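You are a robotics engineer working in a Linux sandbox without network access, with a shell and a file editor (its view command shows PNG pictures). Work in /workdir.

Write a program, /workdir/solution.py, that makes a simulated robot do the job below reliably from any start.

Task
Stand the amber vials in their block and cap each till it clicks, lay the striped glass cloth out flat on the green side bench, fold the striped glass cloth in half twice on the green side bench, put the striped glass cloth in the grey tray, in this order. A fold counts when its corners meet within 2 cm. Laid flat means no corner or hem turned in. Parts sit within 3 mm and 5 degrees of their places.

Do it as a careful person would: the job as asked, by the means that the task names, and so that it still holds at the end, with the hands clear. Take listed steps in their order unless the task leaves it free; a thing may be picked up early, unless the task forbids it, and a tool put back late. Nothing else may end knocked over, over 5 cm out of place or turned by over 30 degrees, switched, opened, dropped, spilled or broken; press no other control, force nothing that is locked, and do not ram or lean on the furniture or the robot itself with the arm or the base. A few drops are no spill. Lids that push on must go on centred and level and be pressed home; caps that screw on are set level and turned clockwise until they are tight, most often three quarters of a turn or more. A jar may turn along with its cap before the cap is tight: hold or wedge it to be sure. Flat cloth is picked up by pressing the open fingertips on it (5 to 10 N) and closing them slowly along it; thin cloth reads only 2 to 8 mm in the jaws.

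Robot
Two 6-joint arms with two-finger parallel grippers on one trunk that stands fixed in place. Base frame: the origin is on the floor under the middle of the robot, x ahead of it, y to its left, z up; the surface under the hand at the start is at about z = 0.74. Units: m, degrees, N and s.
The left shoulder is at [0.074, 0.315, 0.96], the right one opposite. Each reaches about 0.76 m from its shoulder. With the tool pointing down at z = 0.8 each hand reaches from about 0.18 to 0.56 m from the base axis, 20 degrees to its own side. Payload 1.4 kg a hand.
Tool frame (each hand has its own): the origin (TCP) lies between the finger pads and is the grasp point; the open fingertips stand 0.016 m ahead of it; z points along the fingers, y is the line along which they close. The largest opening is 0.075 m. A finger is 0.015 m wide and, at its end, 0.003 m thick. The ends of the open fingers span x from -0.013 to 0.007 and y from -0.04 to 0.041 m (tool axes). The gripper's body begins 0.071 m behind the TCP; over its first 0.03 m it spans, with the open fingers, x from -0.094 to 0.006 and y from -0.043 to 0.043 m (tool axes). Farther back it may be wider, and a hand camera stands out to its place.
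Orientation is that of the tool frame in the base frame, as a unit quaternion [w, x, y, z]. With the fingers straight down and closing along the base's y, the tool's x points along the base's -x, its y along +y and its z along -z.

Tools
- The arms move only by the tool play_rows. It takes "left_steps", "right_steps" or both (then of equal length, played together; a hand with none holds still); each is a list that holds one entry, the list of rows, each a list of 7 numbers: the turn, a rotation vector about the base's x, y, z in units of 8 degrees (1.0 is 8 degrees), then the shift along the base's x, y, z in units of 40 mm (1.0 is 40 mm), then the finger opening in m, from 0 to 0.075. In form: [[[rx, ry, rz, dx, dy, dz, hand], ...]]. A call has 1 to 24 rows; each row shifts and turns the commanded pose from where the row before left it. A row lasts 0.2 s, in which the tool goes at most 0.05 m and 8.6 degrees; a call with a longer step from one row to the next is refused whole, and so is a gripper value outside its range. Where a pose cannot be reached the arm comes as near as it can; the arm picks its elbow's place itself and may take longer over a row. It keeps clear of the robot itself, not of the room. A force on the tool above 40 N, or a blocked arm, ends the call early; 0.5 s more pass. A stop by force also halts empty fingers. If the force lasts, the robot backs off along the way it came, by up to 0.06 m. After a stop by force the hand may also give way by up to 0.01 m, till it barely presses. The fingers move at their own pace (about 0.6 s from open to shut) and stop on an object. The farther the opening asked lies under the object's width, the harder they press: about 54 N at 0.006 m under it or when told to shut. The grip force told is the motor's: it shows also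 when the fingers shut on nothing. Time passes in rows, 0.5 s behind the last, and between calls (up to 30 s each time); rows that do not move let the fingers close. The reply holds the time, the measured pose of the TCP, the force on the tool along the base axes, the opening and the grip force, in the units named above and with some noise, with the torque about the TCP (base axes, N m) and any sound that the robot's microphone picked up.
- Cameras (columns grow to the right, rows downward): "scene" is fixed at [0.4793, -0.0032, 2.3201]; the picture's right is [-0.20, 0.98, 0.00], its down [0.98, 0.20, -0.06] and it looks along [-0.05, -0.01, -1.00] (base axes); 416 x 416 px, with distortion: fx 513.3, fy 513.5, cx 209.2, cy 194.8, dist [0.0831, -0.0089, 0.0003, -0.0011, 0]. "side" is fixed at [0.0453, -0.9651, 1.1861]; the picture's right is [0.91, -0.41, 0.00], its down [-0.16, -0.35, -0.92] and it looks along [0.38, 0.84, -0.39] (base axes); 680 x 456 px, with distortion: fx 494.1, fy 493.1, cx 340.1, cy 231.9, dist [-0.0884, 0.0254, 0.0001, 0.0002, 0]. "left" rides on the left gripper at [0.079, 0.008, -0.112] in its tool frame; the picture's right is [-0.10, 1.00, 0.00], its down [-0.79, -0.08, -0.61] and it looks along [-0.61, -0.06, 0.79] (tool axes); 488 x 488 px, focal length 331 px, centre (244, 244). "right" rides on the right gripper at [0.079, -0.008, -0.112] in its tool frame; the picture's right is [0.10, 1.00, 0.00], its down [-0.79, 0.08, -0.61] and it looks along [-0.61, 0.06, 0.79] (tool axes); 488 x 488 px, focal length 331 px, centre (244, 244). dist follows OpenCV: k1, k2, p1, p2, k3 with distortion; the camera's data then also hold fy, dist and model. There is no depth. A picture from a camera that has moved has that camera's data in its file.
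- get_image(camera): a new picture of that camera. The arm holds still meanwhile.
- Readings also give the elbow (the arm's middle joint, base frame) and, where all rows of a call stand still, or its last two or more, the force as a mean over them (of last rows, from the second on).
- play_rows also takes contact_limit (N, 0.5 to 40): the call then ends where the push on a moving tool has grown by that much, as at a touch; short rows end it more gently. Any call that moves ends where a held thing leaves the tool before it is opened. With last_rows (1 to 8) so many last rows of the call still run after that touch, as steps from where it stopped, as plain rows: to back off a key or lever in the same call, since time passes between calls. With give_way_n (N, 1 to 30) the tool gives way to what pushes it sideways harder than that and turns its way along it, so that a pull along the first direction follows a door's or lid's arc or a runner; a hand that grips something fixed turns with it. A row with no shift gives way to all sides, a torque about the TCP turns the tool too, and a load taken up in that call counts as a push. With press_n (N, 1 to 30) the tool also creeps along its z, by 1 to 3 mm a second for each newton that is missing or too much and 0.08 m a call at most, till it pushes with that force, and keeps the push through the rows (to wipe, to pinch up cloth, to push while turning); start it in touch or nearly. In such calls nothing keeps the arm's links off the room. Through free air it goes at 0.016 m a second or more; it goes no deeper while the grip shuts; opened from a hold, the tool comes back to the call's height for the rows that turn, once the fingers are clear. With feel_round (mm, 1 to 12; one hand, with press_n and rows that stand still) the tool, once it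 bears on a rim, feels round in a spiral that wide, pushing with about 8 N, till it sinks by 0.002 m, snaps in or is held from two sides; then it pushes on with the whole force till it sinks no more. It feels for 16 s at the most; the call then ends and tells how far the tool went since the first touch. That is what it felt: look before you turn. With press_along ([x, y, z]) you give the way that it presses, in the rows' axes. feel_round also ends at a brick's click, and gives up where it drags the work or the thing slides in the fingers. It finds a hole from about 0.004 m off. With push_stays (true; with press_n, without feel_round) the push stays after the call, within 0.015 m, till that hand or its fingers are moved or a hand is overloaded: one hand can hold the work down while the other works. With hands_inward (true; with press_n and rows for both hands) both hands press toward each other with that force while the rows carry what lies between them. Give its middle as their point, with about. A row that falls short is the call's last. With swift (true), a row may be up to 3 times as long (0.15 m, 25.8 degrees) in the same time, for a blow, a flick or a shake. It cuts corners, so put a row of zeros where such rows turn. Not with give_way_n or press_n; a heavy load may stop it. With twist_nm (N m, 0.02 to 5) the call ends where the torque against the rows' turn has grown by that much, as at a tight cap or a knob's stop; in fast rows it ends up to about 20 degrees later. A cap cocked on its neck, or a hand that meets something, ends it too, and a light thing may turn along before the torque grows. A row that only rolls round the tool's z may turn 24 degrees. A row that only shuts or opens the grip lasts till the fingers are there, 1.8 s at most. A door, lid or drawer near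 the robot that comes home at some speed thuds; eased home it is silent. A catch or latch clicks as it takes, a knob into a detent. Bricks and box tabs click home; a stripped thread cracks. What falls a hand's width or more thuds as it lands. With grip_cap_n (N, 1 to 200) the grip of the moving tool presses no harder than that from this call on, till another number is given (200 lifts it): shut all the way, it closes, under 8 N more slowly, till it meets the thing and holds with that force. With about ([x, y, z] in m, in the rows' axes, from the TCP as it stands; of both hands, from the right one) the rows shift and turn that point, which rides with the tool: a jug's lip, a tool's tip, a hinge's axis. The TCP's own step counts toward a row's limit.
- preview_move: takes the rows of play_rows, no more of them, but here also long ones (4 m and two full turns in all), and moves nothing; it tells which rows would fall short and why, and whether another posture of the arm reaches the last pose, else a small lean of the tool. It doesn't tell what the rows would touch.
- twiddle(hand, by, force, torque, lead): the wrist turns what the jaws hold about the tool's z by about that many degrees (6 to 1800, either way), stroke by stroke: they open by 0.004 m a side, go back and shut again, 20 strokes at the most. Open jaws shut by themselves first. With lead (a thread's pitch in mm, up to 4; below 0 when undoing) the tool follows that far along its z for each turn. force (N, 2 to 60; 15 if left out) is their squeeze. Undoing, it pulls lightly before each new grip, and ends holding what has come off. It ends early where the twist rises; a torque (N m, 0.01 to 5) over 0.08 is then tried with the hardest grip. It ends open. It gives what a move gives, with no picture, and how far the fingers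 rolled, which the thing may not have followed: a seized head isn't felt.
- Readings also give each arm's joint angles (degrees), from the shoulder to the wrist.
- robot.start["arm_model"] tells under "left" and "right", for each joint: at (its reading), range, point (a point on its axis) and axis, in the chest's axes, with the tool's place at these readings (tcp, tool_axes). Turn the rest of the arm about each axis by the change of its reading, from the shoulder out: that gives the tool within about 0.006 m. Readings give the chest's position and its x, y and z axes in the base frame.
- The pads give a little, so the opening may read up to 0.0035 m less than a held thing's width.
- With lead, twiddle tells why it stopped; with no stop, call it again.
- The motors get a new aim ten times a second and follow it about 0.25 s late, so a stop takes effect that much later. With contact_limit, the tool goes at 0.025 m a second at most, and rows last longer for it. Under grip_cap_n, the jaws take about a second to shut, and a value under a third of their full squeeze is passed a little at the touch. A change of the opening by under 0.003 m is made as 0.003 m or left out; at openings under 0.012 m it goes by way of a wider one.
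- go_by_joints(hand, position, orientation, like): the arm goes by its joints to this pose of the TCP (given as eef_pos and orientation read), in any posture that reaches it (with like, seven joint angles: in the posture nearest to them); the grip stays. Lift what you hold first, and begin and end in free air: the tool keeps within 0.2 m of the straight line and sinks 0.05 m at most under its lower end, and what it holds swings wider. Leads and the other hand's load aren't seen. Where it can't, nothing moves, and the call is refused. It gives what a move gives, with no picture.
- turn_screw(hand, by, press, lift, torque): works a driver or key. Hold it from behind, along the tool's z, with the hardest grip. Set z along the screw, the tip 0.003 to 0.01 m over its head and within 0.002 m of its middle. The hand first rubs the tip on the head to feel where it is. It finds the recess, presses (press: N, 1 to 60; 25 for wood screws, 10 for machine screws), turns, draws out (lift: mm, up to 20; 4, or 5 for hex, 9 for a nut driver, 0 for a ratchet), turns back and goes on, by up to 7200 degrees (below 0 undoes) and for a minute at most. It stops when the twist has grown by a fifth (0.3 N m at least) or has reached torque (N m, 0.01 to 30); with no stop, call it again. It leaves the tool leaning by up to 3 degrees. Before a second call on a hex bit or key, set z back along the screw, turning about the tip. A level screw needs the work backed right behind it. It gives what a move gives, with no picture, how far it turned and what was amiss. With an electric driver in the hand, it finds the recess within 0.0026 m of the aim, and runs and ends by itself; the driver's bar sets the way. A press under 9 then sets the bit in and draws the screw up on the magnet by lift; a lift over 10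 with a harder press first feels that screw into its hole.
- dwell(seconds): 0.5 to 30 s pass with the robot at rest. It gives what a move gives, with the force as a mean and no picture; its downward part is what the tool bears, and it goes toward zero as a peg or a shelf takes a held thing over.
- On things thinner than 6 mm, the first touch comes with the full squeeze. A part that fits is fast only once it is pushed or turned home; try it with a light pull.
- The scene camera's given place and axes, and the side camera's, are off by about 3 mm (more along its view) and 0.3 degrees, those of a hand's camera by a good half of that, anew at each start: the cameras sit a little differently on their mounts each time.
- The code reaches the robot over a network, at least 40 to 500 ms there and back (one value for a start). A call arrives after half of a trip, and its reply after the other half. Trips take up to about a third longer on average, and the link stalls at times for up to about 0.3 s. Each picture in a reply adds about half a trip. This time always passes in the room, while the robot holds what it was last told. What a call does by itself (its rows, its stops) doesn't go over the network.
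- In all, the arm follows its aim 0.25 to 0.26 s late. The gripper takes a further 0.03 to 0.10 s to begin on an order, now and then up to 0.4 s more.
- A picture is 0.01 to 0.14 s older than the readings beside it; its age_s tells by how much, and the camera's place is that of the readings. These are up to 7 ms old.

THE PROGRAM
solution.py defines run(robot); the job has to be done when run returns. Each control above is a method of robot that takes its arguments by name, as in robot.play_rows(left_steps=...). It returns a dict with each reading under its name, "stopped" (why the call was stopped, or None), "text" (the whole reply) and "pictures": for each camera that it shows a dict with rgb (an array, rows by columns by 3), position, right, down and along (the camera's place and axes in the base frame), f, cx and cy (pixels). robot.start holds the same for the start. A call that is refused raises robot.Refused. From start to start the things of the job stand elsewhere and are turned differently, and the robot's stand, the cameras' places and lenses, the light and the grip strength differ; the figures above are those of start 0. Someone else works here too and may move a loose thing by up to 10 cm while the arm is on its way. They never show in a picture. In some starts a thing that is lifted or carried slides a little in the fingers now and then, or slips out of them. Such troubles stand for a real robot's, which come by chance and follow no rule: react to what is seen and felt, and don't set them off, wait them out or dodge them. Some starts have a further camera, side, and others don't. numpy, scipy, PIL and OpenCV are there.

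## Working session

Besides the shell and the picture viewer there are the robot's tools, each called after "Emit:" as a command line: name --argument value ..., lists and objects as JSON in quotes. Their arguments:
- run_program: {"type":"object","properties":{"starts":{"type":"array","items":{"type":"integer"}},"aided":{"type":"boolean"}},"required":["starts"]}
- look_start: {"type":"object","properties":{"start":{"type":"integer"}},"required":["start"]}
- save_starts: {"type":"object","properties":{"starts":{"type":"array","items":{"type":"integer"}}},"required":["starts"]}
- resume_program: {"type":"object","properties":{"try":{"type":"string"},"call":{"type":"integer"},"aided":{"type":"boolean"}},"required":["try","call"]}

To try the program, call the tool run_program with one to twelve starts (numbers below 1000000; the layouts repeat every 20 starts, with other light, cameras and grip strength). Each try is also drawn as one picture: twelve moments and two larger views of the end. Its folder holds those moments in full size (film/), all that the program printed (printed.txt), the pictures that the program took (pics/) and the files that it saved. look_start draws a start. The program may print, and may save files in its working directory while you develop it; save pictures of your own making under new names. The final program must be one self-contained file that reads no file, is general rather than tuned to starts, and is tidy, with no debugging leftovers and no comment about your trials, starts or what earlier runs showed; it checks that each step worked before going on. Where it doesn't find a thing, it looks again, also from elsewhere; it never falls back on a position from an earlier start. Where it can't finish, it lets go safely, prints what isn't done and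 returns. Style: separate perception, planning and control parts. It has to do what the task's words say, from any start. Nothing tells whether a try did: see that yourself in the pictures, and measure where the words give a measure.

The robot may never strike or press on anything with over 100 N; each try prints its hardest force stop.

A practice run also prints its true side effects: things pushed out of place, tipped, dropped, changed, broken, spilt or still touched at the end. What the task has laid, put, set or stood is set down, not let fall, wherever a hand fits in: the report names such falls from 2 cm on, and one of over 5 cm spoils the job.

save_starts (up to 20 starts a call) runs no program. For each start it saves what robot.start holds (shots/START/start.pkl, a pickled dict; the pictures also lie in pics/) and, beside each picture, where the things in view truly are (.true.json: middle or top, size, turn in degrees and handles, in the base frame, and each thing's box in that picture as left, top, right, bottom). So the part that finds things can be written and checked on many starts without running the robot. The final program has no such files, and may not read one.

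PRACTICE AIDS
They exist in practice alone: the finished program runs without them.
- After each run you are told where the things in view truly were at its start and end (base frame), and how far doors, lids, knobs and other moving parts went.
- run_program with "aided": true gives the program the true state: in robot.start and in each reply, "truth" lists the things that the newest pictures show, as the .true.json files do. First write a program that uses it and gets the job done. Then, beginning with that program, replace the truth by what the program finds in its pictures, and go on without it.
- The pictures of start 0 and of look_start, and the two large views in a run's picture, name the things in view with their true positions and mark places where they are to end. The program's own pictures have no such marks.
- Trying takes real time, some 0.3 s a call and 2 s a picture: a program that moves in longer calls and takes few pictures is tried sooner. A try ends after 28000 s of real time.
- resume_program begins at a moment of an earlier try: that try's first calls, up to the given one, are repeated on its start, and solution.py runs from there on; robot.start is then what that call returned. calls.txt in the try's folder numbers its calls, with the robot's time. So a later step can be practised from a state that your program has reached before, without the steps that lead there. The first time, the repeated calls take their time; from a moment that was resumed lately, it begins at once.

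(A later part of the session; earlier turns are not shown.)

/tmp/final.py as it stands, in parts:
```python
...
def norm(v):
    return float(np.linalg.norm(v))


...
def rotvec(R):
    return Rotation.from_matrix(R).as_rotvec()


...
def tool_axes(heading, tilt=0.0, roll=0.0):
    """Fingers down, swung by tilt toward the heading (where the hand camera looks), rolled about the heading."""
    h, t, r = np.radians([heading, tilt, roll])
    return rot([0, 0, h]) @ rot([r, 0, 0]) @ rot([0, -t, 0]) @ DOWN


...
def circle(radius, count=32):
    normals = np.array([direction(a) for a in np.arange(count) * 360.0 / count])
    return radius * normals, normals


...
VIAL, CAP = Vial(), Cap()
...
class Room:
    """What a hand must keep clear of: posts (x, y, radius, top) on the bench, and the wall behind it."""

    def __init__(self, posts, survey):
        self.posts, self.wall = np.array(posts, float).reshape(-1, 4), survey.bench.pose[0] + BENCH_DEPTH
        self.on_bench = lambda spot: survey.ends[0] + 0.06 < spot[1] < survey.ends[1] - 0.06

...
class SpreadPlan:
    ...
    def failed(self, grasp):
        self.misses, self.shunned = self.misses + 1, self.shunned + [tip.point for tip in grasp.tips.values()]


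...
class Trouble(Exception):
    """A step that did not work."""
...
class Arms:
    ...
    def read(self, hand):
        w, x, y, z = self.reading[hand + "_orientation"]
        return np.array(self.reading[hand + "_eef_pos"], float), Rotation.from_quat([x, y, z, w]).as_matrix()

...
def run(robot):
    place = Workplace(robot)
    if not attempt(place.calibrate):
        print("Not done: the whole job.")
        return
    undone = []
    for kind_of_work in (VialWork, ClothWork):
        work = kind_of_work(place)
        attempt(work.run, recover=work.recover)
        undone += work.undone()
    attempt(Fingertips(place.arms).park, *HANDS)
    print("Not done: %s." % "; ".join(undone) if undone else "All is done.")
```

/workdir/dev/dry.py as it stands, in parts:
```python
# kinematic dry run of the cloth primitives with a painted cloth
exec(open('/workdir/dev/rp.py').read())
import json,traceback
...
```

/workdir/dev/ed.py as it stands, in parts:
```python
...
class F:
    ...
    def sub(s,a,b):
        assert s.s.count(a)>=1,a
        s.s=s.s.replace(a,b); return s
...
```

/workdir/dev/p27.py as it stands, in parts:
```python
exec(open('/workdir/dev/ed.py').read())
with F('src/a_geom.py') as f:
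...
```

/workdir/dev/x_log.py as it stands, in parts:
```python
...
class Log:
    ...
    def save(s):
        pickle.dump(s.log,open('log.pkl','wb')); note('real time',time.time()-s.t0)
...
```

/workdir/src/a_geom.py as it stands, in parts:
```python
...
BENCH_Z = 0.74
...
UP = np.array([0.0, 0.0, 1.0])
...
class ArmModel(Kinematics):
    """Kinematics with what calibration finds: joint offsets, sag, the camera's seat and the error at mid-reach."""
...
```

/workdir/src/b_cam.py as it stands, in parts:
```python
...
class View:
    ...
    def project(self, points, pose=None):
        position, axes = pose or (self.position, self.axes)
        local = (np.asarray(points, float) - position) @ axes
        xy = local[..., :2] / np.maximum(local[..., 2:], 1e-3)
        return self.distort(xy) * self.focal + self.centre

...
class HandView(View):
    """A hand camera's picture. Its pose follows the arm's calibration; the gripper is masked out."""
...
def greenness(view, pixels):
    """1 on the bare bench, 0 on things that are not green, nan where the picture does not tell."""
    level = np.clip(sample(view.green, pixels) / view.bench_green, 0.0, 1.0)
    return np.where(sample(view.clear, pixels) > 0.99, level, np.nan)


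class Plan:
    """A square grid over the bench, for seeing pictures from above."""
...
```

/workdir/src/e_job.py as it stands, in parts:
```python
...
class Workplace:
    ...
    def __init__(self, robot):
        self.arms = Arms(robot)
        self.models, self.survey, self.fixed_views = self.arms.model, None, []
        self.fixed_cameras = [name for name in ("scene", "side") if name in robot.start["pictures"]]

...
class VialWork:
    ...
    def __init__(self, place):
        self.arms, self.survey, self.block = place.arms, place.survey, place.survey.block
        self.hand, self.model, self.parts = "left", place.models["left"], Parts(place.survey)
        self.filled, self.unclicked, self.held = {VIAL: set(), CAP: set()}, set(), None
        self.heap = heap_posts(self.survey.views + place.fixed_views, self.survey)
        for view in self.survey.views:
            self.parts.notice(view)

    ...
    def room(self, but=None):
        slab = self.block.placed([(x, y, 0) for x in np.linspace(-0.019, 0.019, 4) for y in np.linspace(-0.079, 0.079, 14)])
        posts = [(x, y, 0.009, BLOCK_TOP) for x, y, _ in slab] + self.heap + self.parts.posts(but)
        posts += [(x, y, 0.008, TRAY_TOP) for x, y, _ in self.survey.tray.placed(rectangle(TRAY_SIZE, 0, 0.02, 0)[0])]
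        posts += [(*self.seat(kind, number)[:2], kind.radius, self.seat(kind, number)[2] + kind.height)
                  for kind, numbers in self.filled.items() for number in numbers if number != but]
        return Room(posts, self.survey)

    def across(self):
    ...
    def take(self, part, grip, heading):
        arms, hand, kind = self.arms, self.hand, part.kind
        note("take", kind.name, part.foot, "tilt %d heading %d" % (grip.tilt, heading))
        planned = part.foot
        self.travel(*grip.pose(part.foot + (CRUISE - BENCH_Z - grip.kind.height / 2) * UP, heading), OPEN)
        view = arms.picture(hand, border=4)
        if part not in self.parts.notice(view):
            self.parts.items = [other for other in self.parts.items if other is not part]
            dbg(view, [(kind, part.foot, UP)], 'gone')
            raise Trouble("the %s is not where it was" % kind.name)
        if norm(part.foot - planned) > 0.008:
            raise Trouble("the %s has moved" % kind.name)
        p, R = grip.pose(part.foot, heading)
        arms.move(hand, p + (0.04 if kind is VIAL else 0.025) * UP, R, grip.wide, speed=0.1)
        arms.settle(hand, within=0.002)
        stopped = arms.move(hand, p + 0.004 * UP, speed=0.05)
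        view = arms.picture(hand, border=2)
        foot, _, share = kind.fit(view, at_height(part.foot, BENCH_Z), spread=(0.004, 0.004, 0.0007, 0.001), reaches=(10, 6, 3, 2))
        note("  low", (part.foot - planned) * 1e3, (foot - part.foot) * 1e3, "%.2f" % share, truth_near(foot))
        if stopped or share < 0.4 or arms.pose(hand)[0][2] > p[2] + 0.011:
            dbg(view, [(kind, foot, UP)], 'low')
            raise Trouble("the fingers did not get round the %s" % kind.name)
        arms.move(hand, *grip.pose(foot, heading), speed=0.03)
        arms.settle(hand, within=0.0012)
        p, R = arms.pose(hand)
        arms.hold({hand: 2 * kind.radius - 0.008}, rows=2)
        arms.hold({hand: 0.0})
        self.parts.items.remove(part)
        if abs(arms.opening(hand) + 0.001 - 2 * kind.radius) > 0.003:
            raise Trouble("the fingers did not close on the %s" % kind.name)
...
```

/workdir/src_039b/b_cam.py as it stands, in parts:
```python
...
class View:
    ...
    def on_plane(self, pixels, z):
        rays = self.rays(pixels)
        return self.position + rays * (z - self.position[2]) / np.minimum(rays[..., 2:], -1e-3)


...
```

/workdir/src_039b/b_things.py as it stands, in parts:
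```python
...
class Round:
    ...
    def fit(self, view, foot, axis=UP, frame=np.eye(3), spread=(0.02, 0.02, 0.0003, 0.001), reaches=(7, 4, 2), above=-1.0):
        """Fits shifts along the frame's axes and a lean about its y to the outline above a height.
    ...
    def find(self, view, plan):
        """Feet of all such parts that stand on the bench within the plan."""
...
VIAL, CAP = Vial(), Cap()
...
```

```bash
cd /workdir; python3 - <<'EOF'
from PIL import Image,ImageDraw
d='runs/040_start620/pics/'
N=['095_left','100_left','106_left','114_left','118_scene','120_left','122_left','125_left','127_left','129_left','131_left','135_scene']
im=Image.new('RGB',(4*420,3*420))
for i,n in enumerate(N):
    a=Image.open(d+n+'.png').convert('RGB').resize((420,420)); ImageDraw.Draw(a).text((5,5),n,fill='yellow'); im.paste(a,(i%4*420,i//4*420))
im.save('dev/m0.png')
EOF
sed -n 20,58p src/b_things.py; sed -n 76,112p runs/040_start620/calls.txt | cut -c1-100; cat runs/040_start620/pics/131_left.json
```

```text
        def misfit(x):
            return np.sum((view.project(moved(points, x)) - pixels) * across, axis=1)[found] + x[4]

        for reach in reaches:
            turn = rot(x[3] * frame[:, 1])
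            outline = self.outline((view.position - moved(0.5 * self.height * axis, x)) @ turn, axis)
            points, normals, tangents = outline[:, outline[0] @ axis > above]
            pixels, across, found = trace_edges(view, image, moved(points, x), normals @ turn.T, reach, tangents @ turn.T)
            for _ in range(4):
                errors = misfit(x)
                slopes = np.array([misfit(x + 1e-6 * step) - errors for step in np.eye(5)]) / 1e-6
                weighted = slopes / (1 + (errors / (0.25 * reach)) ** 2) / self.EDGE_ERROR ** 2
                x = x - np.linalg.solve(weighted @ slopes.T + np.diag(spread ** -2), weighted @ errors + x / spread ** 2)
        shown = max(np.sum(sample(view.clear, pixels[:, None] + across[:, None] * [[-3], [3]]).min(axis=1) > 0.99), 0.45 * len(points))
        return moved(np.zeros(3), x), rot(x[3] * frame[:, 1]) @ axis, np.sum(np.abs(misfit(x)) < 1.0) / shown

    def find(self, view, plan):
        """Feet of all such parts that stand on the bench within the plan."""
        feet, found = np.dstack([plan.xy, np.full(plan.xy.shape[:2], BENCH_Z)]), []
        toward = (view.position - feet) * (1, 1, 0)
        toward /= np.linalg.norm(toward, axis=-1, keepdims=True)
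        score = self.likeness(view, feet, toward, np.cross(UP, toward))
        score[np.linalg.norm(feet - view.position, axis=-1) > view.range] = 0
        score = 0.5 * (score + ndimage.gaussian_filter(score, 1.5))
        for index in map(tuple, peaks(score, 0.33, int(0.012 / plan.cell), 10)):
            close = norm(feet[index] - view.position) < 0.25
            foot, _, share = self.fit(view, feet[index], spread=(0.02, 0.02, 0.002 if close else 0.0005, 0.001),
                                      reaches=(6, 4, 3, 2))
            around = greenness(view, view.project(foot + circle(self.radius + 0.012, 16)[0]))
            clear = max(share, score[index] - 0.18) > self.least_share and np.sum(around > 0.5) >= 4
            if clear and all(norm(foot - other) > 0.02 for other in found):
                found.append(foot)
        return found

    def hull(self, foot, axis=UP):
        ring = circle(self.radius, 12)[0] @ rot(np.cross(UP, axis) * np.arccos(np.clip(axis[2], -1, 1)) / max(np.hypot(*axis[:2]), 1e-9)).T
        return np.vstack([foot + ring, foot + ring + self.height * axis])

76 140.5 s play_rows
77 143.9 s play_rows
78 144.2 s get_image
79 145.9 s play_rows
80 147.0 s play_rows
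81 148.1 s play_rows
82 149.8 s play_rows
83 150.1 s get_image
84 151.5 s play_rows
85 153.6 s play_rows
86 154.6 s play_rows
87 158.6 s play_rows
88 158.9 s get_image
89 160.4 s play_rows
90 161.9 s play_rows
91 163.0 s go_by_joints
92 164.3 s play_rows
93 165.9 s play_rows
94 168.6 s play_rows
95 168.9 s get_image
96 170.6 s play_rows
97 171.7 s play_rows
98 172.1 s get_image
99 175.1 s play_rows
100 175.5 s get_image
101 178.4 s play_rows
102 178.8 s get_image
103 181.4 s play_rows
104 181.8 s get_image
105 184.4 s play_rows
106 184.8 s get_image
107 187.5 s play_rows
108 187.8 s get_image
109 190.7 s play_rows
110 191.1 s get_image
111 192.8 s play_rows
112 193.9 s play_rows
{"position": [0.241, 0.5002, 0.9502], "right": [-0.6748, 0.7379, 0.0106], "down": [0.5916, 0.5323, 0.6057], "along": [0.4413, 0.415, -0.7957], "f": 331.4, "cx": 244.0, "cy": 244.0, "age_s": 0.024}
```

View /workdir/dev/m0.png

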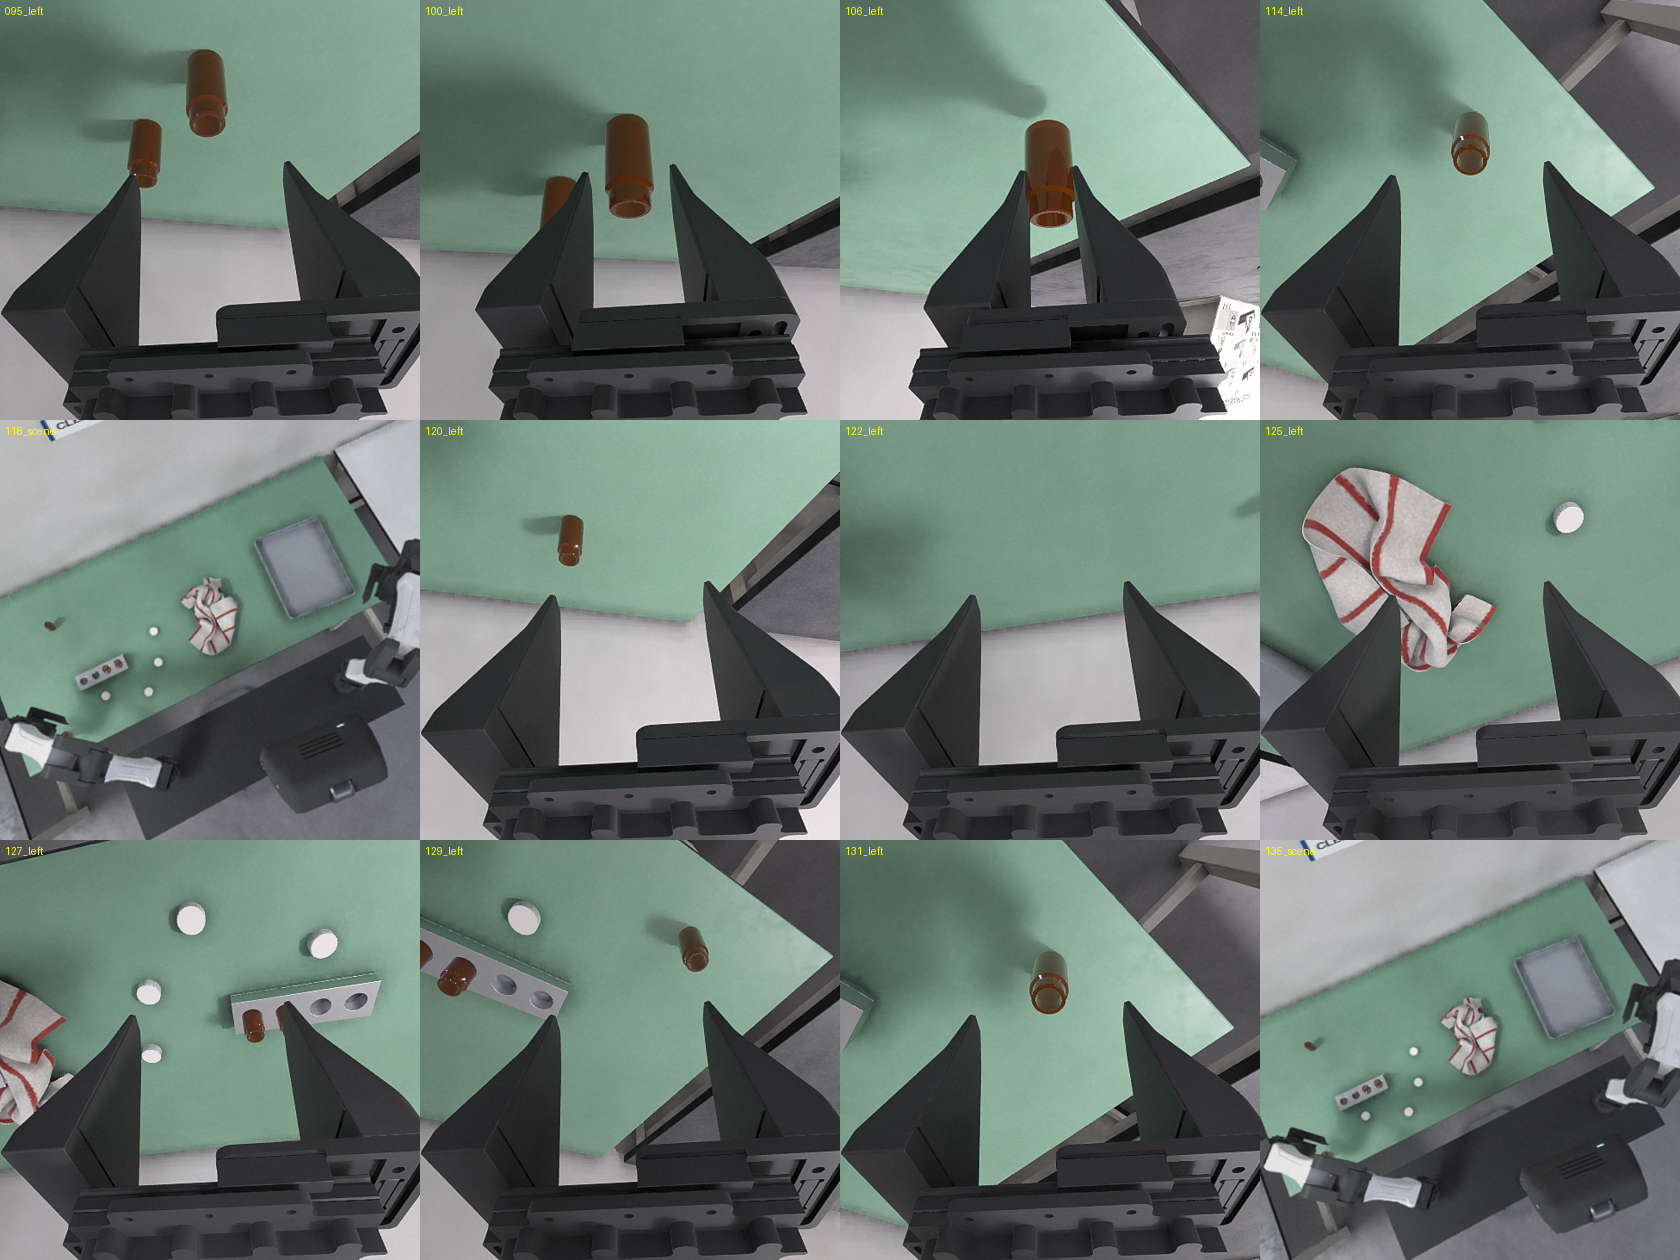

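```bash
cd /workdir; sed -n 62,96p src/b_cam.py; sed -n 1,19p src/b_things.py; grep -n "def plan_pick" -A32 src/c_plan.py; ls shots | head -30 | tr '\n' ' '; cat > /tmp/t1.py <<'EOF'
exec(open('/workdir/dev/rp.py').read())
import json
from PIL import Image
st=pickle.load(open('/workdir/shots/0/start.pkl','rb')); M=ArmModel(st,'left')
def load(n,s=620):
    d='/workdir/runs/040_start%d/pics/%s'%(s,n); p=json.load(open(d+'.json')); p['rgb']=np.array(Image.open(d+'.png').convert('RGB')); return p
for n,px in (('114_left',(212,118)),('131_left',(210,118)),('095_left',(205,58))):
    v=HandView(load(n),M,.075,4) if True else None
    foot=v.on_plane(np.array(px)*488/420,BENCH_Z)
    for off in ((0,0,0),(.003,0,0),(0,.004,0),(-.004,-.003,0),(.03,0,0),(0,.04,0),(0,-.04,0)):
        f,_,sh=VIAL.fit(v,foot+off,spread=(.004,.004,.002,.001),reaches=(10,6,3,2))
        print(n,off,np.round((f-foot)*1e3,1),'%.2f'%sh, np.round(greenness(v,v.project(f+circle(.004,4)[0]+.8*.052*UP)),2))
    print(VIAL.find(v,Plan(foot[:2]-.05,foot[:2]+.05,.003)))
EOF
python3 /tmp/t1.py
```

```text
    range = 0.8

    def __init__(self, picture, model, opening, border=7):
        super().__init__(picture)
        self.model, self.opening, self.play = model, opening, np.zeros(6)
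        tool = self.axes @ model.seat[1].T
        self.joints = model.solve(self.position - tool @ model.seat[0], tool)[0]
        for slab in gripper_slabs(opening):
            cv2.fillConvexPoly(self.clear, cv2.convexHull(self.project(slab, model.true_seat()).astype(np.int32)), 0)
        self.clear[380:] = 0
        self.clear = cv2.erode(self.clear, np.ones((2 * border + 1,) * 2, np.uint8))
        self.measure_colours()
        self.refresh()

    def refresh(self):
        self.tool = self.model.pose(self.joints + self.play)
        self.position, self.axes = self.model.camera(*self.tool)
        return self


def sample(image, pixels, outside=0.0):
    pixels = np.asarray(pixels, float)
    return ndimage.map_coordinates(image, [pixels[..., 1], pixels[..., 0]], order=1, cval=outside)


def greenness(view, pixels):
    """1 on the bare bench, 0 on things that are not green, nan where the picture does not tell."""
    level = np.clip(sample(view.green, pixels) / view.bench_green, 0.0, 1.0)
    return np.where(sample(view.clear, pixels) > 0.99, level, np.nan)


class Plan:
    """A square grid over the bench, for seeing pictures from above."""

    def __init__(self, low, high, cell):


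# =====================================================================================================
# Perception: vials and caps
# =====================================================================================================

class Round:
    """A kind of round part. Its pose is the middle of its foot and the direction of its axis."""

    EDGE_ERROR = 3.0

    def fit(self, view, foot, axis=UP, frame=np.eye(3), spread=(0.02, 0.02, 0.0003, 0.001), reaches=(7, 4, 2), above=-1.0):
        """Fits shifts along the frame's axes and a lean about its y to the outline above a height.

        Gives foot, axis and the share of that outline which lies on an edge."""
        image, spread, x = self.edge_image(view), vec(*spread, 0.5), np.zeros(5)

        def moved(points, x):
            return foot + frame @ x[:3] + points @ rot(x[3] * frame[:, 1]).T
131:def plan_pick(model, kind, source, room, target, across):
132-    """(cost, grip, heading) for taking a part so that it can also be put on the target, if there is one."""
133-    best = (np.inf, None, None)
134-    for tilt in (5, 0, 10, 15, -5, 20, -10, 25, 30, -15, 35, -20, 40, 45, 50):
135-        grip, cost = Grip(kind, tilt), abs(tilt - 3) / 15
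136-        if cost < best[0]:
137-            take, heading = grip.best_heading(model, source, grip.wide, room)
138-            if target is not None and cost + take < best[0]:
139-                cost += grip.best_heading(model, target, grip.loose, room, across)[0]
140-            if cost + take < best[0]:
141-                best = (cost + take, grip, heading)
142-    return best
143-
144-
145-def free_spot(model, grip, room):
146-    """(foot, heading) for setting a held part down within easy reach and apart from everything."""
147-    spots = [at_height(model.base, BENCH_Z) + r * direction(a) for r in np.arange(0.26, 0.5, 0.03) for a in range(-50, 51, 8)]
148-    spots = [(max(0.06 - room.clearance(spot[None] - UP), 0) * 100 + abs(model.distance(spot) - 0.36) * 10, tuple(spot))
149-             for spot in spots if spot[0] > room.wall - BENCH_DEPTH + 0.05 and room.on_bench(spot)]
150-    options = [(cost + best[0], spot, best[1]) for cost, spot in sorted(spots)[:12]
151-               for best in [grip.best_heading(model, vec(*spot), grip.wide, room)] if best[1] is not None]
152-    return (vec(*min(options)[1]), min(options)[2]) if options else None
0 1 10 11 12 13 14 15 16 17 18 19 2 3 4 5 6 7 8 9 114_left (0, 0, 0) [4.8 3.1 0.5] 0.38 [0.26 0.31 0.   0.  ]
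114_left (0.003, 0, 0) [5.1 3.1 0.6] 0.38 [0.24 0.31 0.   0.  ]
114_left (0, 0.004, 0) [4.8 3.4 0.3] 0.38 [0.26 0.29 0.   0.  ]
114_left (-0.004, -0.003, 0) [-4.2 -2.3  0. ] 0.08 [0.   0.   0.55 0.41]
114_left (0.03, 0, 0) [31.2 -1.4  0. ] 0.02 [0.87 0.83 0.84 0.93]
114_left (0, 0.04, 0) [ 0. 40.  0.] 0.00 [0.78 0.81 0.79 0.8 ]
114_left (0, -0.04, 0) [  0. -40.   0.] 0.00 [0.96 0.97 0.99 0.97]
[]
131_left (0, 0, 0) [4.4 3.1 0.5] 0.33 [0.22 0.31 0.   0.09]
131_left (0.003, 0, 0) [4.8 3.  0.6] 0.35 [0.23 0.29 0.04 0.34]
131_left (0, 0.004, 0) [4.3 3.4 0.2] 0.38 [0.22 0.32 0.   0.17]
131_left (-0.004, -0.003, 0) [-4.6 -3.7 -0.1] 0.00 [0.   0.   0.49 0.57]
131_left (0.03, 0, 0) [30.5 -1.1 -0. ] 0.06 [0.88 0.81 0.85 0.91]
131_left (0, 0.04, 0) [ 0. 40.  0.] 0.00 [0.79 0.8  0.76 0.83]
131_left (0, -0.04, 0) [  0. -40.   0.] 0.00 [1.   0.99 0.98 0.98]
[]
095_left (0, 0, 0) [4.2 0.8 0.3] 0.90 [0.   0.   0.03 0.13]
095_left (0.003, 0, 0) [ 4.6  0.9 -0.1] 0.90 [0.   0.   0.04 0.13]
095_left (0, 0.004, 0) [4.3 1.  0.1] 0.92 [0.   0.   0.02 0.13]
095_left (-0.004, -0.003, 0) [3.2 0.4 1.2] 0.73 [0.   0.   0.03 0.12]
095_left (0.03, 0, 0) [30.6  1.9  0.2] 0.02 [0.96 0.96 0.84 0.99]
095_left (0, 0.04, 0) [ 0. 40.  0.] 0.00 [0.91 0.96 0.91 0.92]
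095_left (0, -0.04, 0) [  0. -40.   0.] 0.00 [0.94 0.92 0.97 0.97]
[array([0.592, 0.504, 0.74 ])]
```

```bash
cd /workdir; ls runs/040_start631/pics | grep png | sed -n 20,140p | tr '\n' ' ' | sed 's/.png//g'
```

```text
026_right 028_left 029_right 034_left 038_left 045_left 049_left 054_left 063_left 066_left 075_left 078_left 087_left 093_left 099_left 108_left 112_left 120_left 124_left 129_left 137_left 143_left 147_left 152_left 156_left 160_left 166_left 174_left 177_left 181_left 185_left 193_left 197_left 206_left 209_left 219_left 221_left 223_left 227_left 233_left 237_left 242_left 256_left 260_left 263_left 269_left 273_left 285_left 289_left 294_left 301_left 309_left 313_left 316_left 321_left 326_left 330_left 338_left 340_left 348_left 352_left 355_left 367_left 370_scene 372_left 374_left 376_left 378_left 381_scene 383_left 385_left 387_left 389_left 391_left 393_left 396_scene 398_left 400_left 403_left 408_left 412_left 420_left 424_left 439_left 441_left 444_left 453_left 457_right 467_right 470_left 471_right 474_left 475_right 479_right 498_left 506_left 524_left 543_scene 548_right 551_right 556_left 557_right 560_left 561_right 593_left 594_right 597_left 598_right 623_left 624_right 627_left 628_right 654_left 655_right 658_left 659_right 678_left 681_left 697_left 700_left 714_left 
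```

```bash
cd /workdir; python3 - <<'EOF'
from PIL import Image,ImageDraw
d='runs/040_start631/pics/'
N='034 038 045 049 054 120 124 129 137 143 147 152 156 160 166 367 372 374 376 378 383 391 398 400'.split()
im=Image.new('RGB',(6*320,4*320))
for i,n in enumerate(N):
    a=Image.open(d+n+'_left.png').convert('RGB').resize((320,320)); ImageDraw.Draw(a).text((5,5),n,fill='yellow'); im.paste(a,(i%6*320,i//6*320))
im.save('dev/m0.png')
EOF
sed -n 72,130p src/c_plan.py; sed -n 28,70p src/c_plan.py
```

```text
        self.posts, self.wall = np.array(posts, float).reshape(-1, 4), survey.bench.pose[0] + BENCH_DEPTH
        self.on_bench = lambda spot: survey.ends[0] + 0.06 < spot[1] < survey.ends[1] - 0.06

    def clearance(self, points):
        beside = np.linalg.norm(points[:, None, :2] - self.posts[:, :2], axis=2) - self.posts[:, 2]
        return min(np.maximum(beside, 2 * (points[:, 2:] - self.posts[:, 3])).min(initial=1.0), self.wall - points[:, 0].max())


class Grip:
    """How an upright part is held: the tool's tilt, and the part's foot in the tool's axes."""

    def __init__(self, kind, tilt):
        sine, cosine = np.sin(np.radians(tilt)), np.cos(np.radians(tilt))
        point = vec(-0.002, 0, 0.007) if kind is VIAL else vec(0.0005, 0, 0.0105)
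        height = 0.035 if kind is VIAL else 0.002 + 0.0055 * cosine + 0.0065 * abs(sine)
        self.kind, self.tilt, self.foot = kind, tilt, point + height * vec(sine, 0, cosine)
        self.wide, self.loose = 2 * kind.radius + 0.016, 2 * kind.radius + 0.007

    def pose(self, foot, heading):
        R = tool_axes(heading, self.tilt)
        return foot - R @ self.foot, R

    def placed(self, tool):
        """Foot and axis of the part when the tool has this pose."""
        return tool[0] + tool[1] @ self.foot, tool[1] @ tool_axes(0, self.tilt)[2]

    def see(self, view):
        """Measures how the part sits in the fingers. Tells whether it was made out."""
        (p, R), (foot, axis), kind = view.tool, self.placed(view.tool), self.kind
        best = kind.fit(view, foot, axis, R, (0.0012, 0.0005, 0.0005, 0.006))
        if best[2] < 0.7:
            pivot = p + R @ vec(0, 0, 0.009)
            tries = [(pivot + turn @ (foot - pivot) + R @ shift, turn @ axis)
                     for turn in (rot(lean * R[:, 1]) for lean in (0, -0.2, 0.2, -0.4, 0.4))
                     for shift in ((0, 0, 0), (0, 0, 0.005), (0, 0, 0.01), (-0.005, 0, 0), (0.005, 0, 0))]
            slid = max((kind.fit(view, *start, R, (0.003, 0.0005, 0.003, 0.1)) for start in tries), key=lambda fit: fit[2])
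            best = slid if slid[2] > best[2] + 0.25 else best
        note("  held", (R.T @ (best[0] - p) - self.foot) * 1e3, "lean %.1f" % np.degrees(np.cross(axis, best[1]) @ R[:, 1]), "%.2f" % best[2])
        if best[2] > 0.45:
            axis = R.T @ best[1]
            self.foot, self.tilt = R.T @ (best[0] - p), float(np.degrees(np.arctan2(-axis[0], -axis[2])))
        view.hide(kind.hull(*self.placed(view.tool)), 3)
        return best[2] > 0.45

    def best_heading(self, model, foot, opening, room, across=None):
        """(cost, heading) of the best way to hold the hand at a part that stands here, if given across the block."""
        cloud, best = hand_cloud(model, opening), (np.inf, None)
        wish, most, space = (model.radial(foot), 130, 0.012) if across is None else (across, 40, 0.006)
        for turn in sorted(range(-most, most + 1, 10), key=abs):
            p, R = self.pose(foot, wish + turn)
            cost = 0.01 * abs(turn)
            margin = min(model.margin(p + z * UP, R) for z in (0.0, 0.085))
            if cost < best[0] and margin > 1.5:
                points = p + cloud @ R.T
                gap = min(room.clearance(points), points[cloud[:, 2] < -0.05, 2].min() - BENCH_Z - 0.004)
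                best = min(best, (cost + max(6 - margin, 0) / 3 + (3 * max(1 - gap / space, 0)) ** 2, wish + turn))
        return best


            excess = max(max(norm(b[0] - a[0]) / speed, np.degrees(norm(rotvec(b[1] @ a[1].T))) / turn_speed)
                         for h in hands for a, b in zip([poses[h]] + lines[h], lines[h])) / 0.2
            if excess <= 1.0 or count > 200:
                break
            count = max(count + 1, int(np.ceil(count * excess)))
        for h in hands:
            tracks[h] += [(p, R, jaws[h]) for p, R in lines[h]]
        poses = goals
    return tracks


def lookout(model, outward, heading):
    """A high pose near the arm's base, turned this many degrees to the arm's own side."""
    side = np.sign(model.base[1])
    return at_height(model.base, 1.0) + 0.22 * direction(side * outward), tool_axes(side * heading, 5)


def gaze(model, target, distance, turn=0.0, tilt=0.0, row=120):
    """A pose from which the hand camera sees the target clear of the fingers, as near to the wishes as the arm gets."""
    sight = model.seat[1] @ unit([0, (row - 244) / 331, 1])
    options = [(abs(t - tilt) + 0.3 * abs(a - turn), t, a) for t in range(-20, 61, 4) for a in turn + np.arange(-90, 91, 15)]
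    for _, t, a in sorted(options):
        R = tool_axes(model.radial(target) + a, t)
        p = target - R @ (distance * sight + model.seat[0])
        if p[2] > BENCH_Z + 0.10 and model.margin(p, R) > 3 and model.distance(p) > 0.17:
            return p, R
    return None


def hand_cloud(model, opening):
    """Points on the fingers, the gripper's body, the wrist and the camera, in the tool's axes."""
    corners = gripper_slabs(opening).reshape(-1, 2, 2, 2, 3)
    steps = [np.array([(1 - s, s) for s in np.linspace(0, 1, n)]) for n in (4, 5, 2)]
    points = np.einsum("ai,bj,ck,nijkx->nabcx", *steps, corners).reshape(-1, 3)
    wrist = [circle(0.036, 10)[0] + (0, 0, z) for z in (-0.1, -0.13, -0.16)]
    camera = model.seat[0] + np.array(np.meshgrid(*[(-0.013, 0.013)] * 3)).reshape(3, -1).T
    rod = np.linspace(model.seat[0], (0.02, 0, model.seat[0][2]), 5) + (0, 0, 0.008)
    return np.vstack([points, *wrist, camera, rod])


class Room:
    """What a hand must keep clear of: posts (x, y, radius, top) on the bench, and the wall behind it."""
```

View /workdir/dev/m0.png

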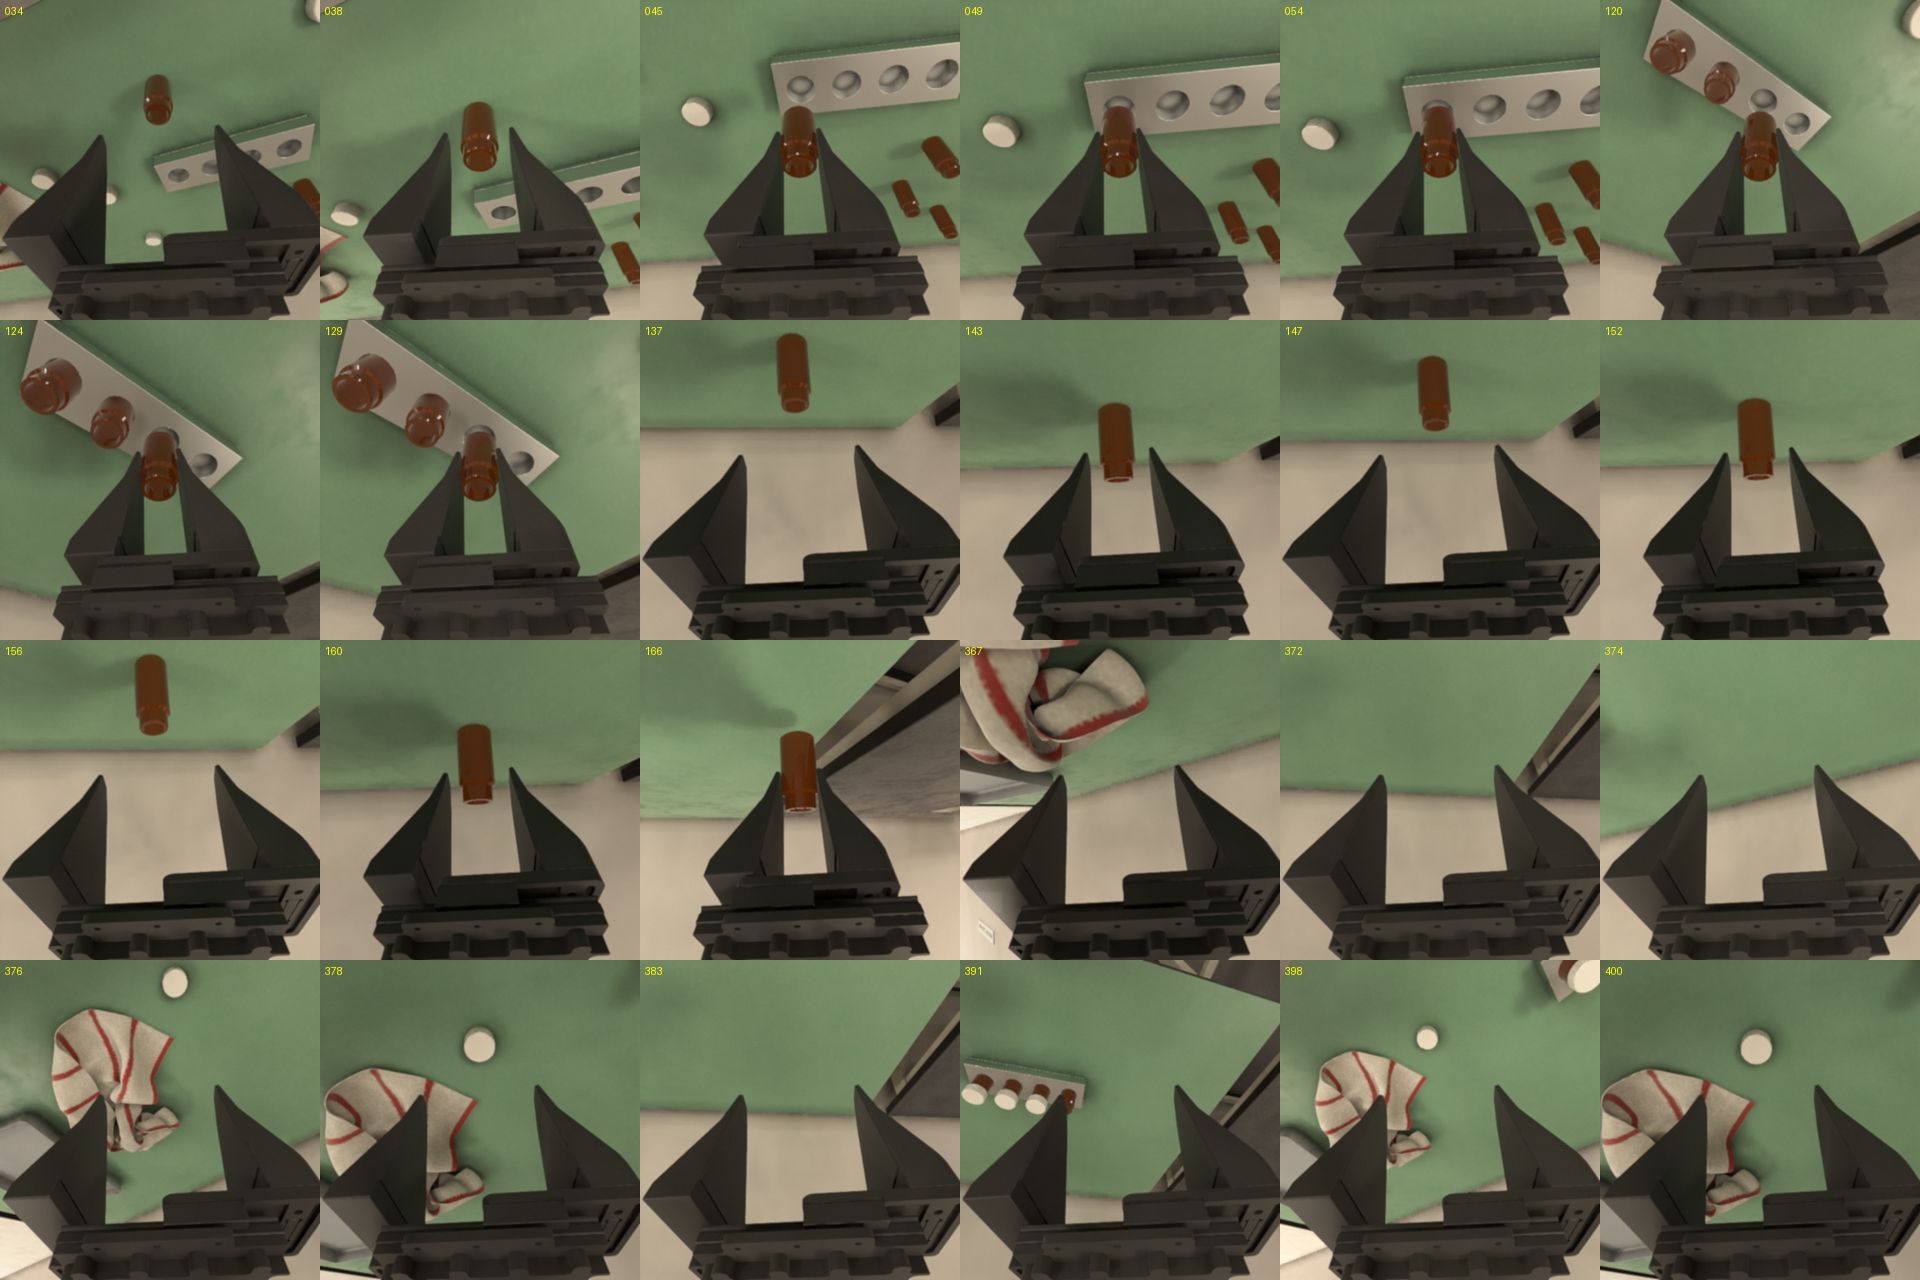

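```bash
cd /workdir; cp -r src src_040; cat > /tmp/ed4.py <<'EOF'
exec(open('/workdir/dev/ed.py').read())
with F('src/c_plan.py') as f:
    f.sub('''    """What a hand must keep clear of: posts (x, y, radius, top) on the bench, and the wall behind it."""
''','''    """What a hand must keep clear of: posts (x, y, radius, top) on the bench, and the wall behind it.

    Also the approaches, (place, tool axes), from which a part could not be made out or taken."""
''')
    f.sub("def __init__(self, posts, survey):","def __init__(self, posts, survey, shunned=()):")
    f.sub("        self.on_bench = lambda","        self.shunned = shunned\n        self.on_bench = lambda")
    f.sub('''self.wall - points[:, 0].max())
''','''self.wall - points[:, 0].max())

    def failures(self, foot, R):
        """How many approaches like this one have failed."""
        return sum(norm(foot - place) < 0.06 and norm(rotvec(R @ axes.T)) < np.radians(35) for place, axes in self.shunned)
''')
    f.sub("            cost = 0.01 * abs(turn)\n","            cost = 0.01 * abs(turn) + (0.8 * min(room.failures(foot, R), 3) if across is None else 0.0)\n")
with F('src/e_job.py') as f:
    f.sub("self.filled, self.unclicked, self.held = {VIAL: set(), CAP: set()}, set(), None","self.filled, self.unclicked, self.held, self.shunned = {VIAL: set(), CAP: set()}, set(), None, []")
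    f.sub("        return Room(posts, self.survey)\n","        return Room(posts, self.survey, self.shunned)\n")
    f.sub('''            raise Trouble("the %s is not where it was" % kind.name)''','''            self.shunned.append((planned, tool_axes(heading, grip.tilt)))
            raise Trouble("the %s was not made out where it stood" % kind.name)''')
    f.sub('''            raise Trouble("the fingers did not get round the %s" % kind.name)''','''            self.shunned.append((planned, R))
            raise Trouble("the fingers did not get round the %s" % kind.name)''')
EOF
python3 /tmp/ed4.py; python3 dev/strip.py /tmp/final.py; diff /tmp/final.py solution_040.py; sed -n 1,70p src/e_job.py; grep -n "best_heading" src/*.py | cut -c1-170; nproc
sed 's/for kind_of_work in (VialWork, ClothWork):/for kind_of_work in (VialWork,):/' /tmp/final.py > solution.py; python3 -m py_compile solution.py
```

```text
unused var adjust unknown 585
unused var adjust unknown 586
unused arg likeness toward
unused arg likeness side
unused arg fold_lengthwise tried
unused arg brush tried
2682 lines; longest 149
1061c1061
<     """What a hand must keep clear of: posts (x, y, radius, top) on the bench, and the wall behind it.
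---
>     """What a hand must keep clear of: posts (x, y, radius, top) on the bench, and the wall behind it."""
1063,1065c1063
<     Also the approaches, (place, tool axes), from which a part could not be made out or taken."""
< 
<     def __init__(self, posts, survey, shunned=()):
---
>     def __init__(self, posts, survey):
1067d1064
<         self.shunned = shunned
1074,1077d1070
<     def failures(self, foot, R):
<         """How many approaches like this one have failed."""
<         return sum(norm(foot - place) < 0.06 and norm(rotvec(R @ axes.T)) < np.radians(35) for place, axes in self.shunned)
< 
1120c1113
<             cost = 0.01 * abs(turn) + (0.8 * min(room.failures(foot, R), 3) if across is None else 0.0)
---
>             cost = 0.01 * abs(turn)
1935c1928
<         self.filled, self.unclicked, self.held, self.shunned = {VIAL: set(), CAP: set()}, set(), None, []
---
>         self.filled, self.unclicked, self.held = {VIAL: set(), CAP: set()}, set(), None
1951c1944
<         return Room(posts, self.survey, self.shunned)
---
>         return Room(posts, self.survey)
2019,2020c2012
<             self.shunned.append((planned, tool_axes(heading, grip.tilt)))
<             raise Trouble("the %s was not made out where it stood" % kind.name)
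---
>             raise Trouble("the %s is not where it was" % kind.name)
2030d2021
<             self.shunned.append((planned, R))


# =====================================================================================================
# The job: getting to know the bench
# =====================================================================================================

CRUISE = BENCH_Z + 0.085


class Workplace:
    """The arms, and what is known of the bench."""

    def __init__(self, robot):
        self.arms = Arms(robot)
        self.models, self.survey, self.fixed_views = self.arms.model, None, []
        self.fixed_cameras = [name for name in ("scene", "side") if name in robot.start["pictures"]]

    def look(self, poses):
        poses = {hand: pose for hand, pose in poses.items() if pose is not None}
        if poses:
            self.arms.through([poses], speed=0.22)
        return [self.arms.picture(hand) for hand in poses]

    def lookouts(self, outward=45, heading=45):
        return {hand: lookout(self.models[hand], outward, heading) for hand in HANDS}

    def find_landmarks(self, survey):
        views = self.fixed_views = [self.arms.picture(name) for name in self.fixed_cameras]
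        for edge in map(find_bench_edge, views):
            if survey.bench.pose is None and edge is not None:
                survey.bench.put((edge, 0.0, 0.0))
        for mark, shape in ((survey.block, (BLOCK_SIZE, BLOCK_TOP, range(-30, 31, 10))),
                            (survey.tray, (TRAY_SIZE, TRAY_TOP - 0.01, range(-45, 46, 5)))):
            (score, pose), view = max(((find_box(view, *shape), view) for view in views), key=lambda match: match[0][0])
            if mark.pose is None and score > 0.6:
                mark.put(pose)
                mark.follow(view, (3, 2))
                mark.put(mark.pose)

    def take_survey(self):
        """Finds the landmarks, and the arms' errors from pictures of them. Tells whether all pictures agree."""
        survey = Survey(self.models)
        for outward, heading in ((45, 45), (0, 0), (-25, -35), (80, 80)):
            if outward < 80 or len(survey.landmarks()) < 3:
                survey.views += self.look(self.lookouts(outward, heading))
            if len(survey.landmarks()) < 3:
                self.find_landmarks(survey)
        if len(survey.landmarks()) < 3:
            return False
        block, tray, close = at_height(survey.block.pose, BLOCK_TOP), at_height(survey.tray.pose, TRAY_TOP), []
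        for turn, tilt, distance in ((0, -8, 0.26), (50, 5, 0.25), (0, 30, 0.28), (-50, 5, 0.25), (0, 5, 0.33)):
            close += self.look({"left": gaze(self.models["left"], block, distance, turn, tilt),
                                "right": gaze(self.models["right"], tray, distance + 0.13, -turn, tilt, 140)})
        survey.views += close
        for hand in HANDS:
            self.models[hand].errors[:] = ArmModel.USUAL
            survey.tips[hand] = find_fingertips(survey.views_of(hand))
            survey.align_wrist(hand)
        survey.adjust((18, 14, 10, 10, 6, 4, 3))
        survey.ends = find_bench_ends(survey.views + self.fixed_views, survey.bench.pose[0])
        self.survey, self.arms.goal = survey, {hand: self.arms.pose(hand) for hand in HANDS}
        shares = [(survey.block if view.model is self.models["left"] else survey.tray).agreement(view) for view in close]
        note("survey", np.round(shares, 2), survey.block.pose, survey.tray.pose, survey.bench.pose[0], survey.ends)
        return min(shares) > 0.3

    def calibrate(self):
        if not any(self.take_survey() for _ in range(3)) and self.survey is None:
            raise Trouble("the bench, the block or the tray was not found")
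        self.arms.through([{"right": self.lookouts()["right"]}])

src/c_plan.py:123:    def best_heading(self, model, foot, opening, room, across=None):
src/c_plan.py:144:            take, heading = grip.best_heading(model, source, grip.wide, room)
src/c_plan.py:146:                cost += grip.best_heading(model, target, grip.loose, room, across)[0]
src/c_plan.py:158:               for best in [grip.best_heading(model, vec(*spot), grip.wide, room)] if best[1] is not None]
src/e_job.py:242:            cost, heading = grip.best_heading(self.model, seat, grip.loose, self.room(number), self.across())
2
```

Emit:
save_starts --starts '[620,621,622,623,624,625,626,627,628,629,630,631]'

```text
shots/620: start.pkl, pics/000_scene.true.json, pics/000_right.true.json, pics/000_left.true.json, pics/000_side.true.json
shots/621: start.pkl, pics/000_scene.true.json, pics/000_right.true.json, pics/000_left.true.json, pics/000_side.true.json
shots/622: start.pkl, pics/000_scene.true.json, pics/000_right.true.json, pics/000_left.true.json, pics/000_side.true.json
shots/623: start.pkl, pics/000_scene.true.json, pics/000_right.true.json, pics/000_left.true.json, pics/000_side.true.json
shots/624: start.pkl, pics/000_scene.true.json, pics/000_right.true.json, pics/000_left.true.json, pics/000_side.true.json
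shots/625: start.pkl, pics/000_scene.true.json, pics/000_right.true.json, pics/000_left.true.json, pics/000_side.true.json
shots/626: start.pkl, pics/000_scene.true.json, pics/000_right.true.json, pics/000_left.true.json, pics/000_side.true.json
shots/627: start.pkl, pics/000_scene.true.json, pics/000_right.true.json, pics/000_left.true.json, pics/000_side.true.json
shots/628: start.pkl, pics/000_scene.true.json, pics/000_right.true.json, pics/000_left.true.json, pics/000_side.true.json
shots/629: start.pkl, pics/000_scene.true.json, pics/000_right.true.json, pics/000_left.true.json, pics/000_side.true.json
shots/630: start.pkl, pics/000_scene.true.json, pics/000_right.true.json, pics/000_left.true.json, pics/000_side.true.json
shots/631: start.pkl, pics/000_scene.true.json, pics/000_right.true.json, pics/000_left.true.json, pics/000_side.true.json
```

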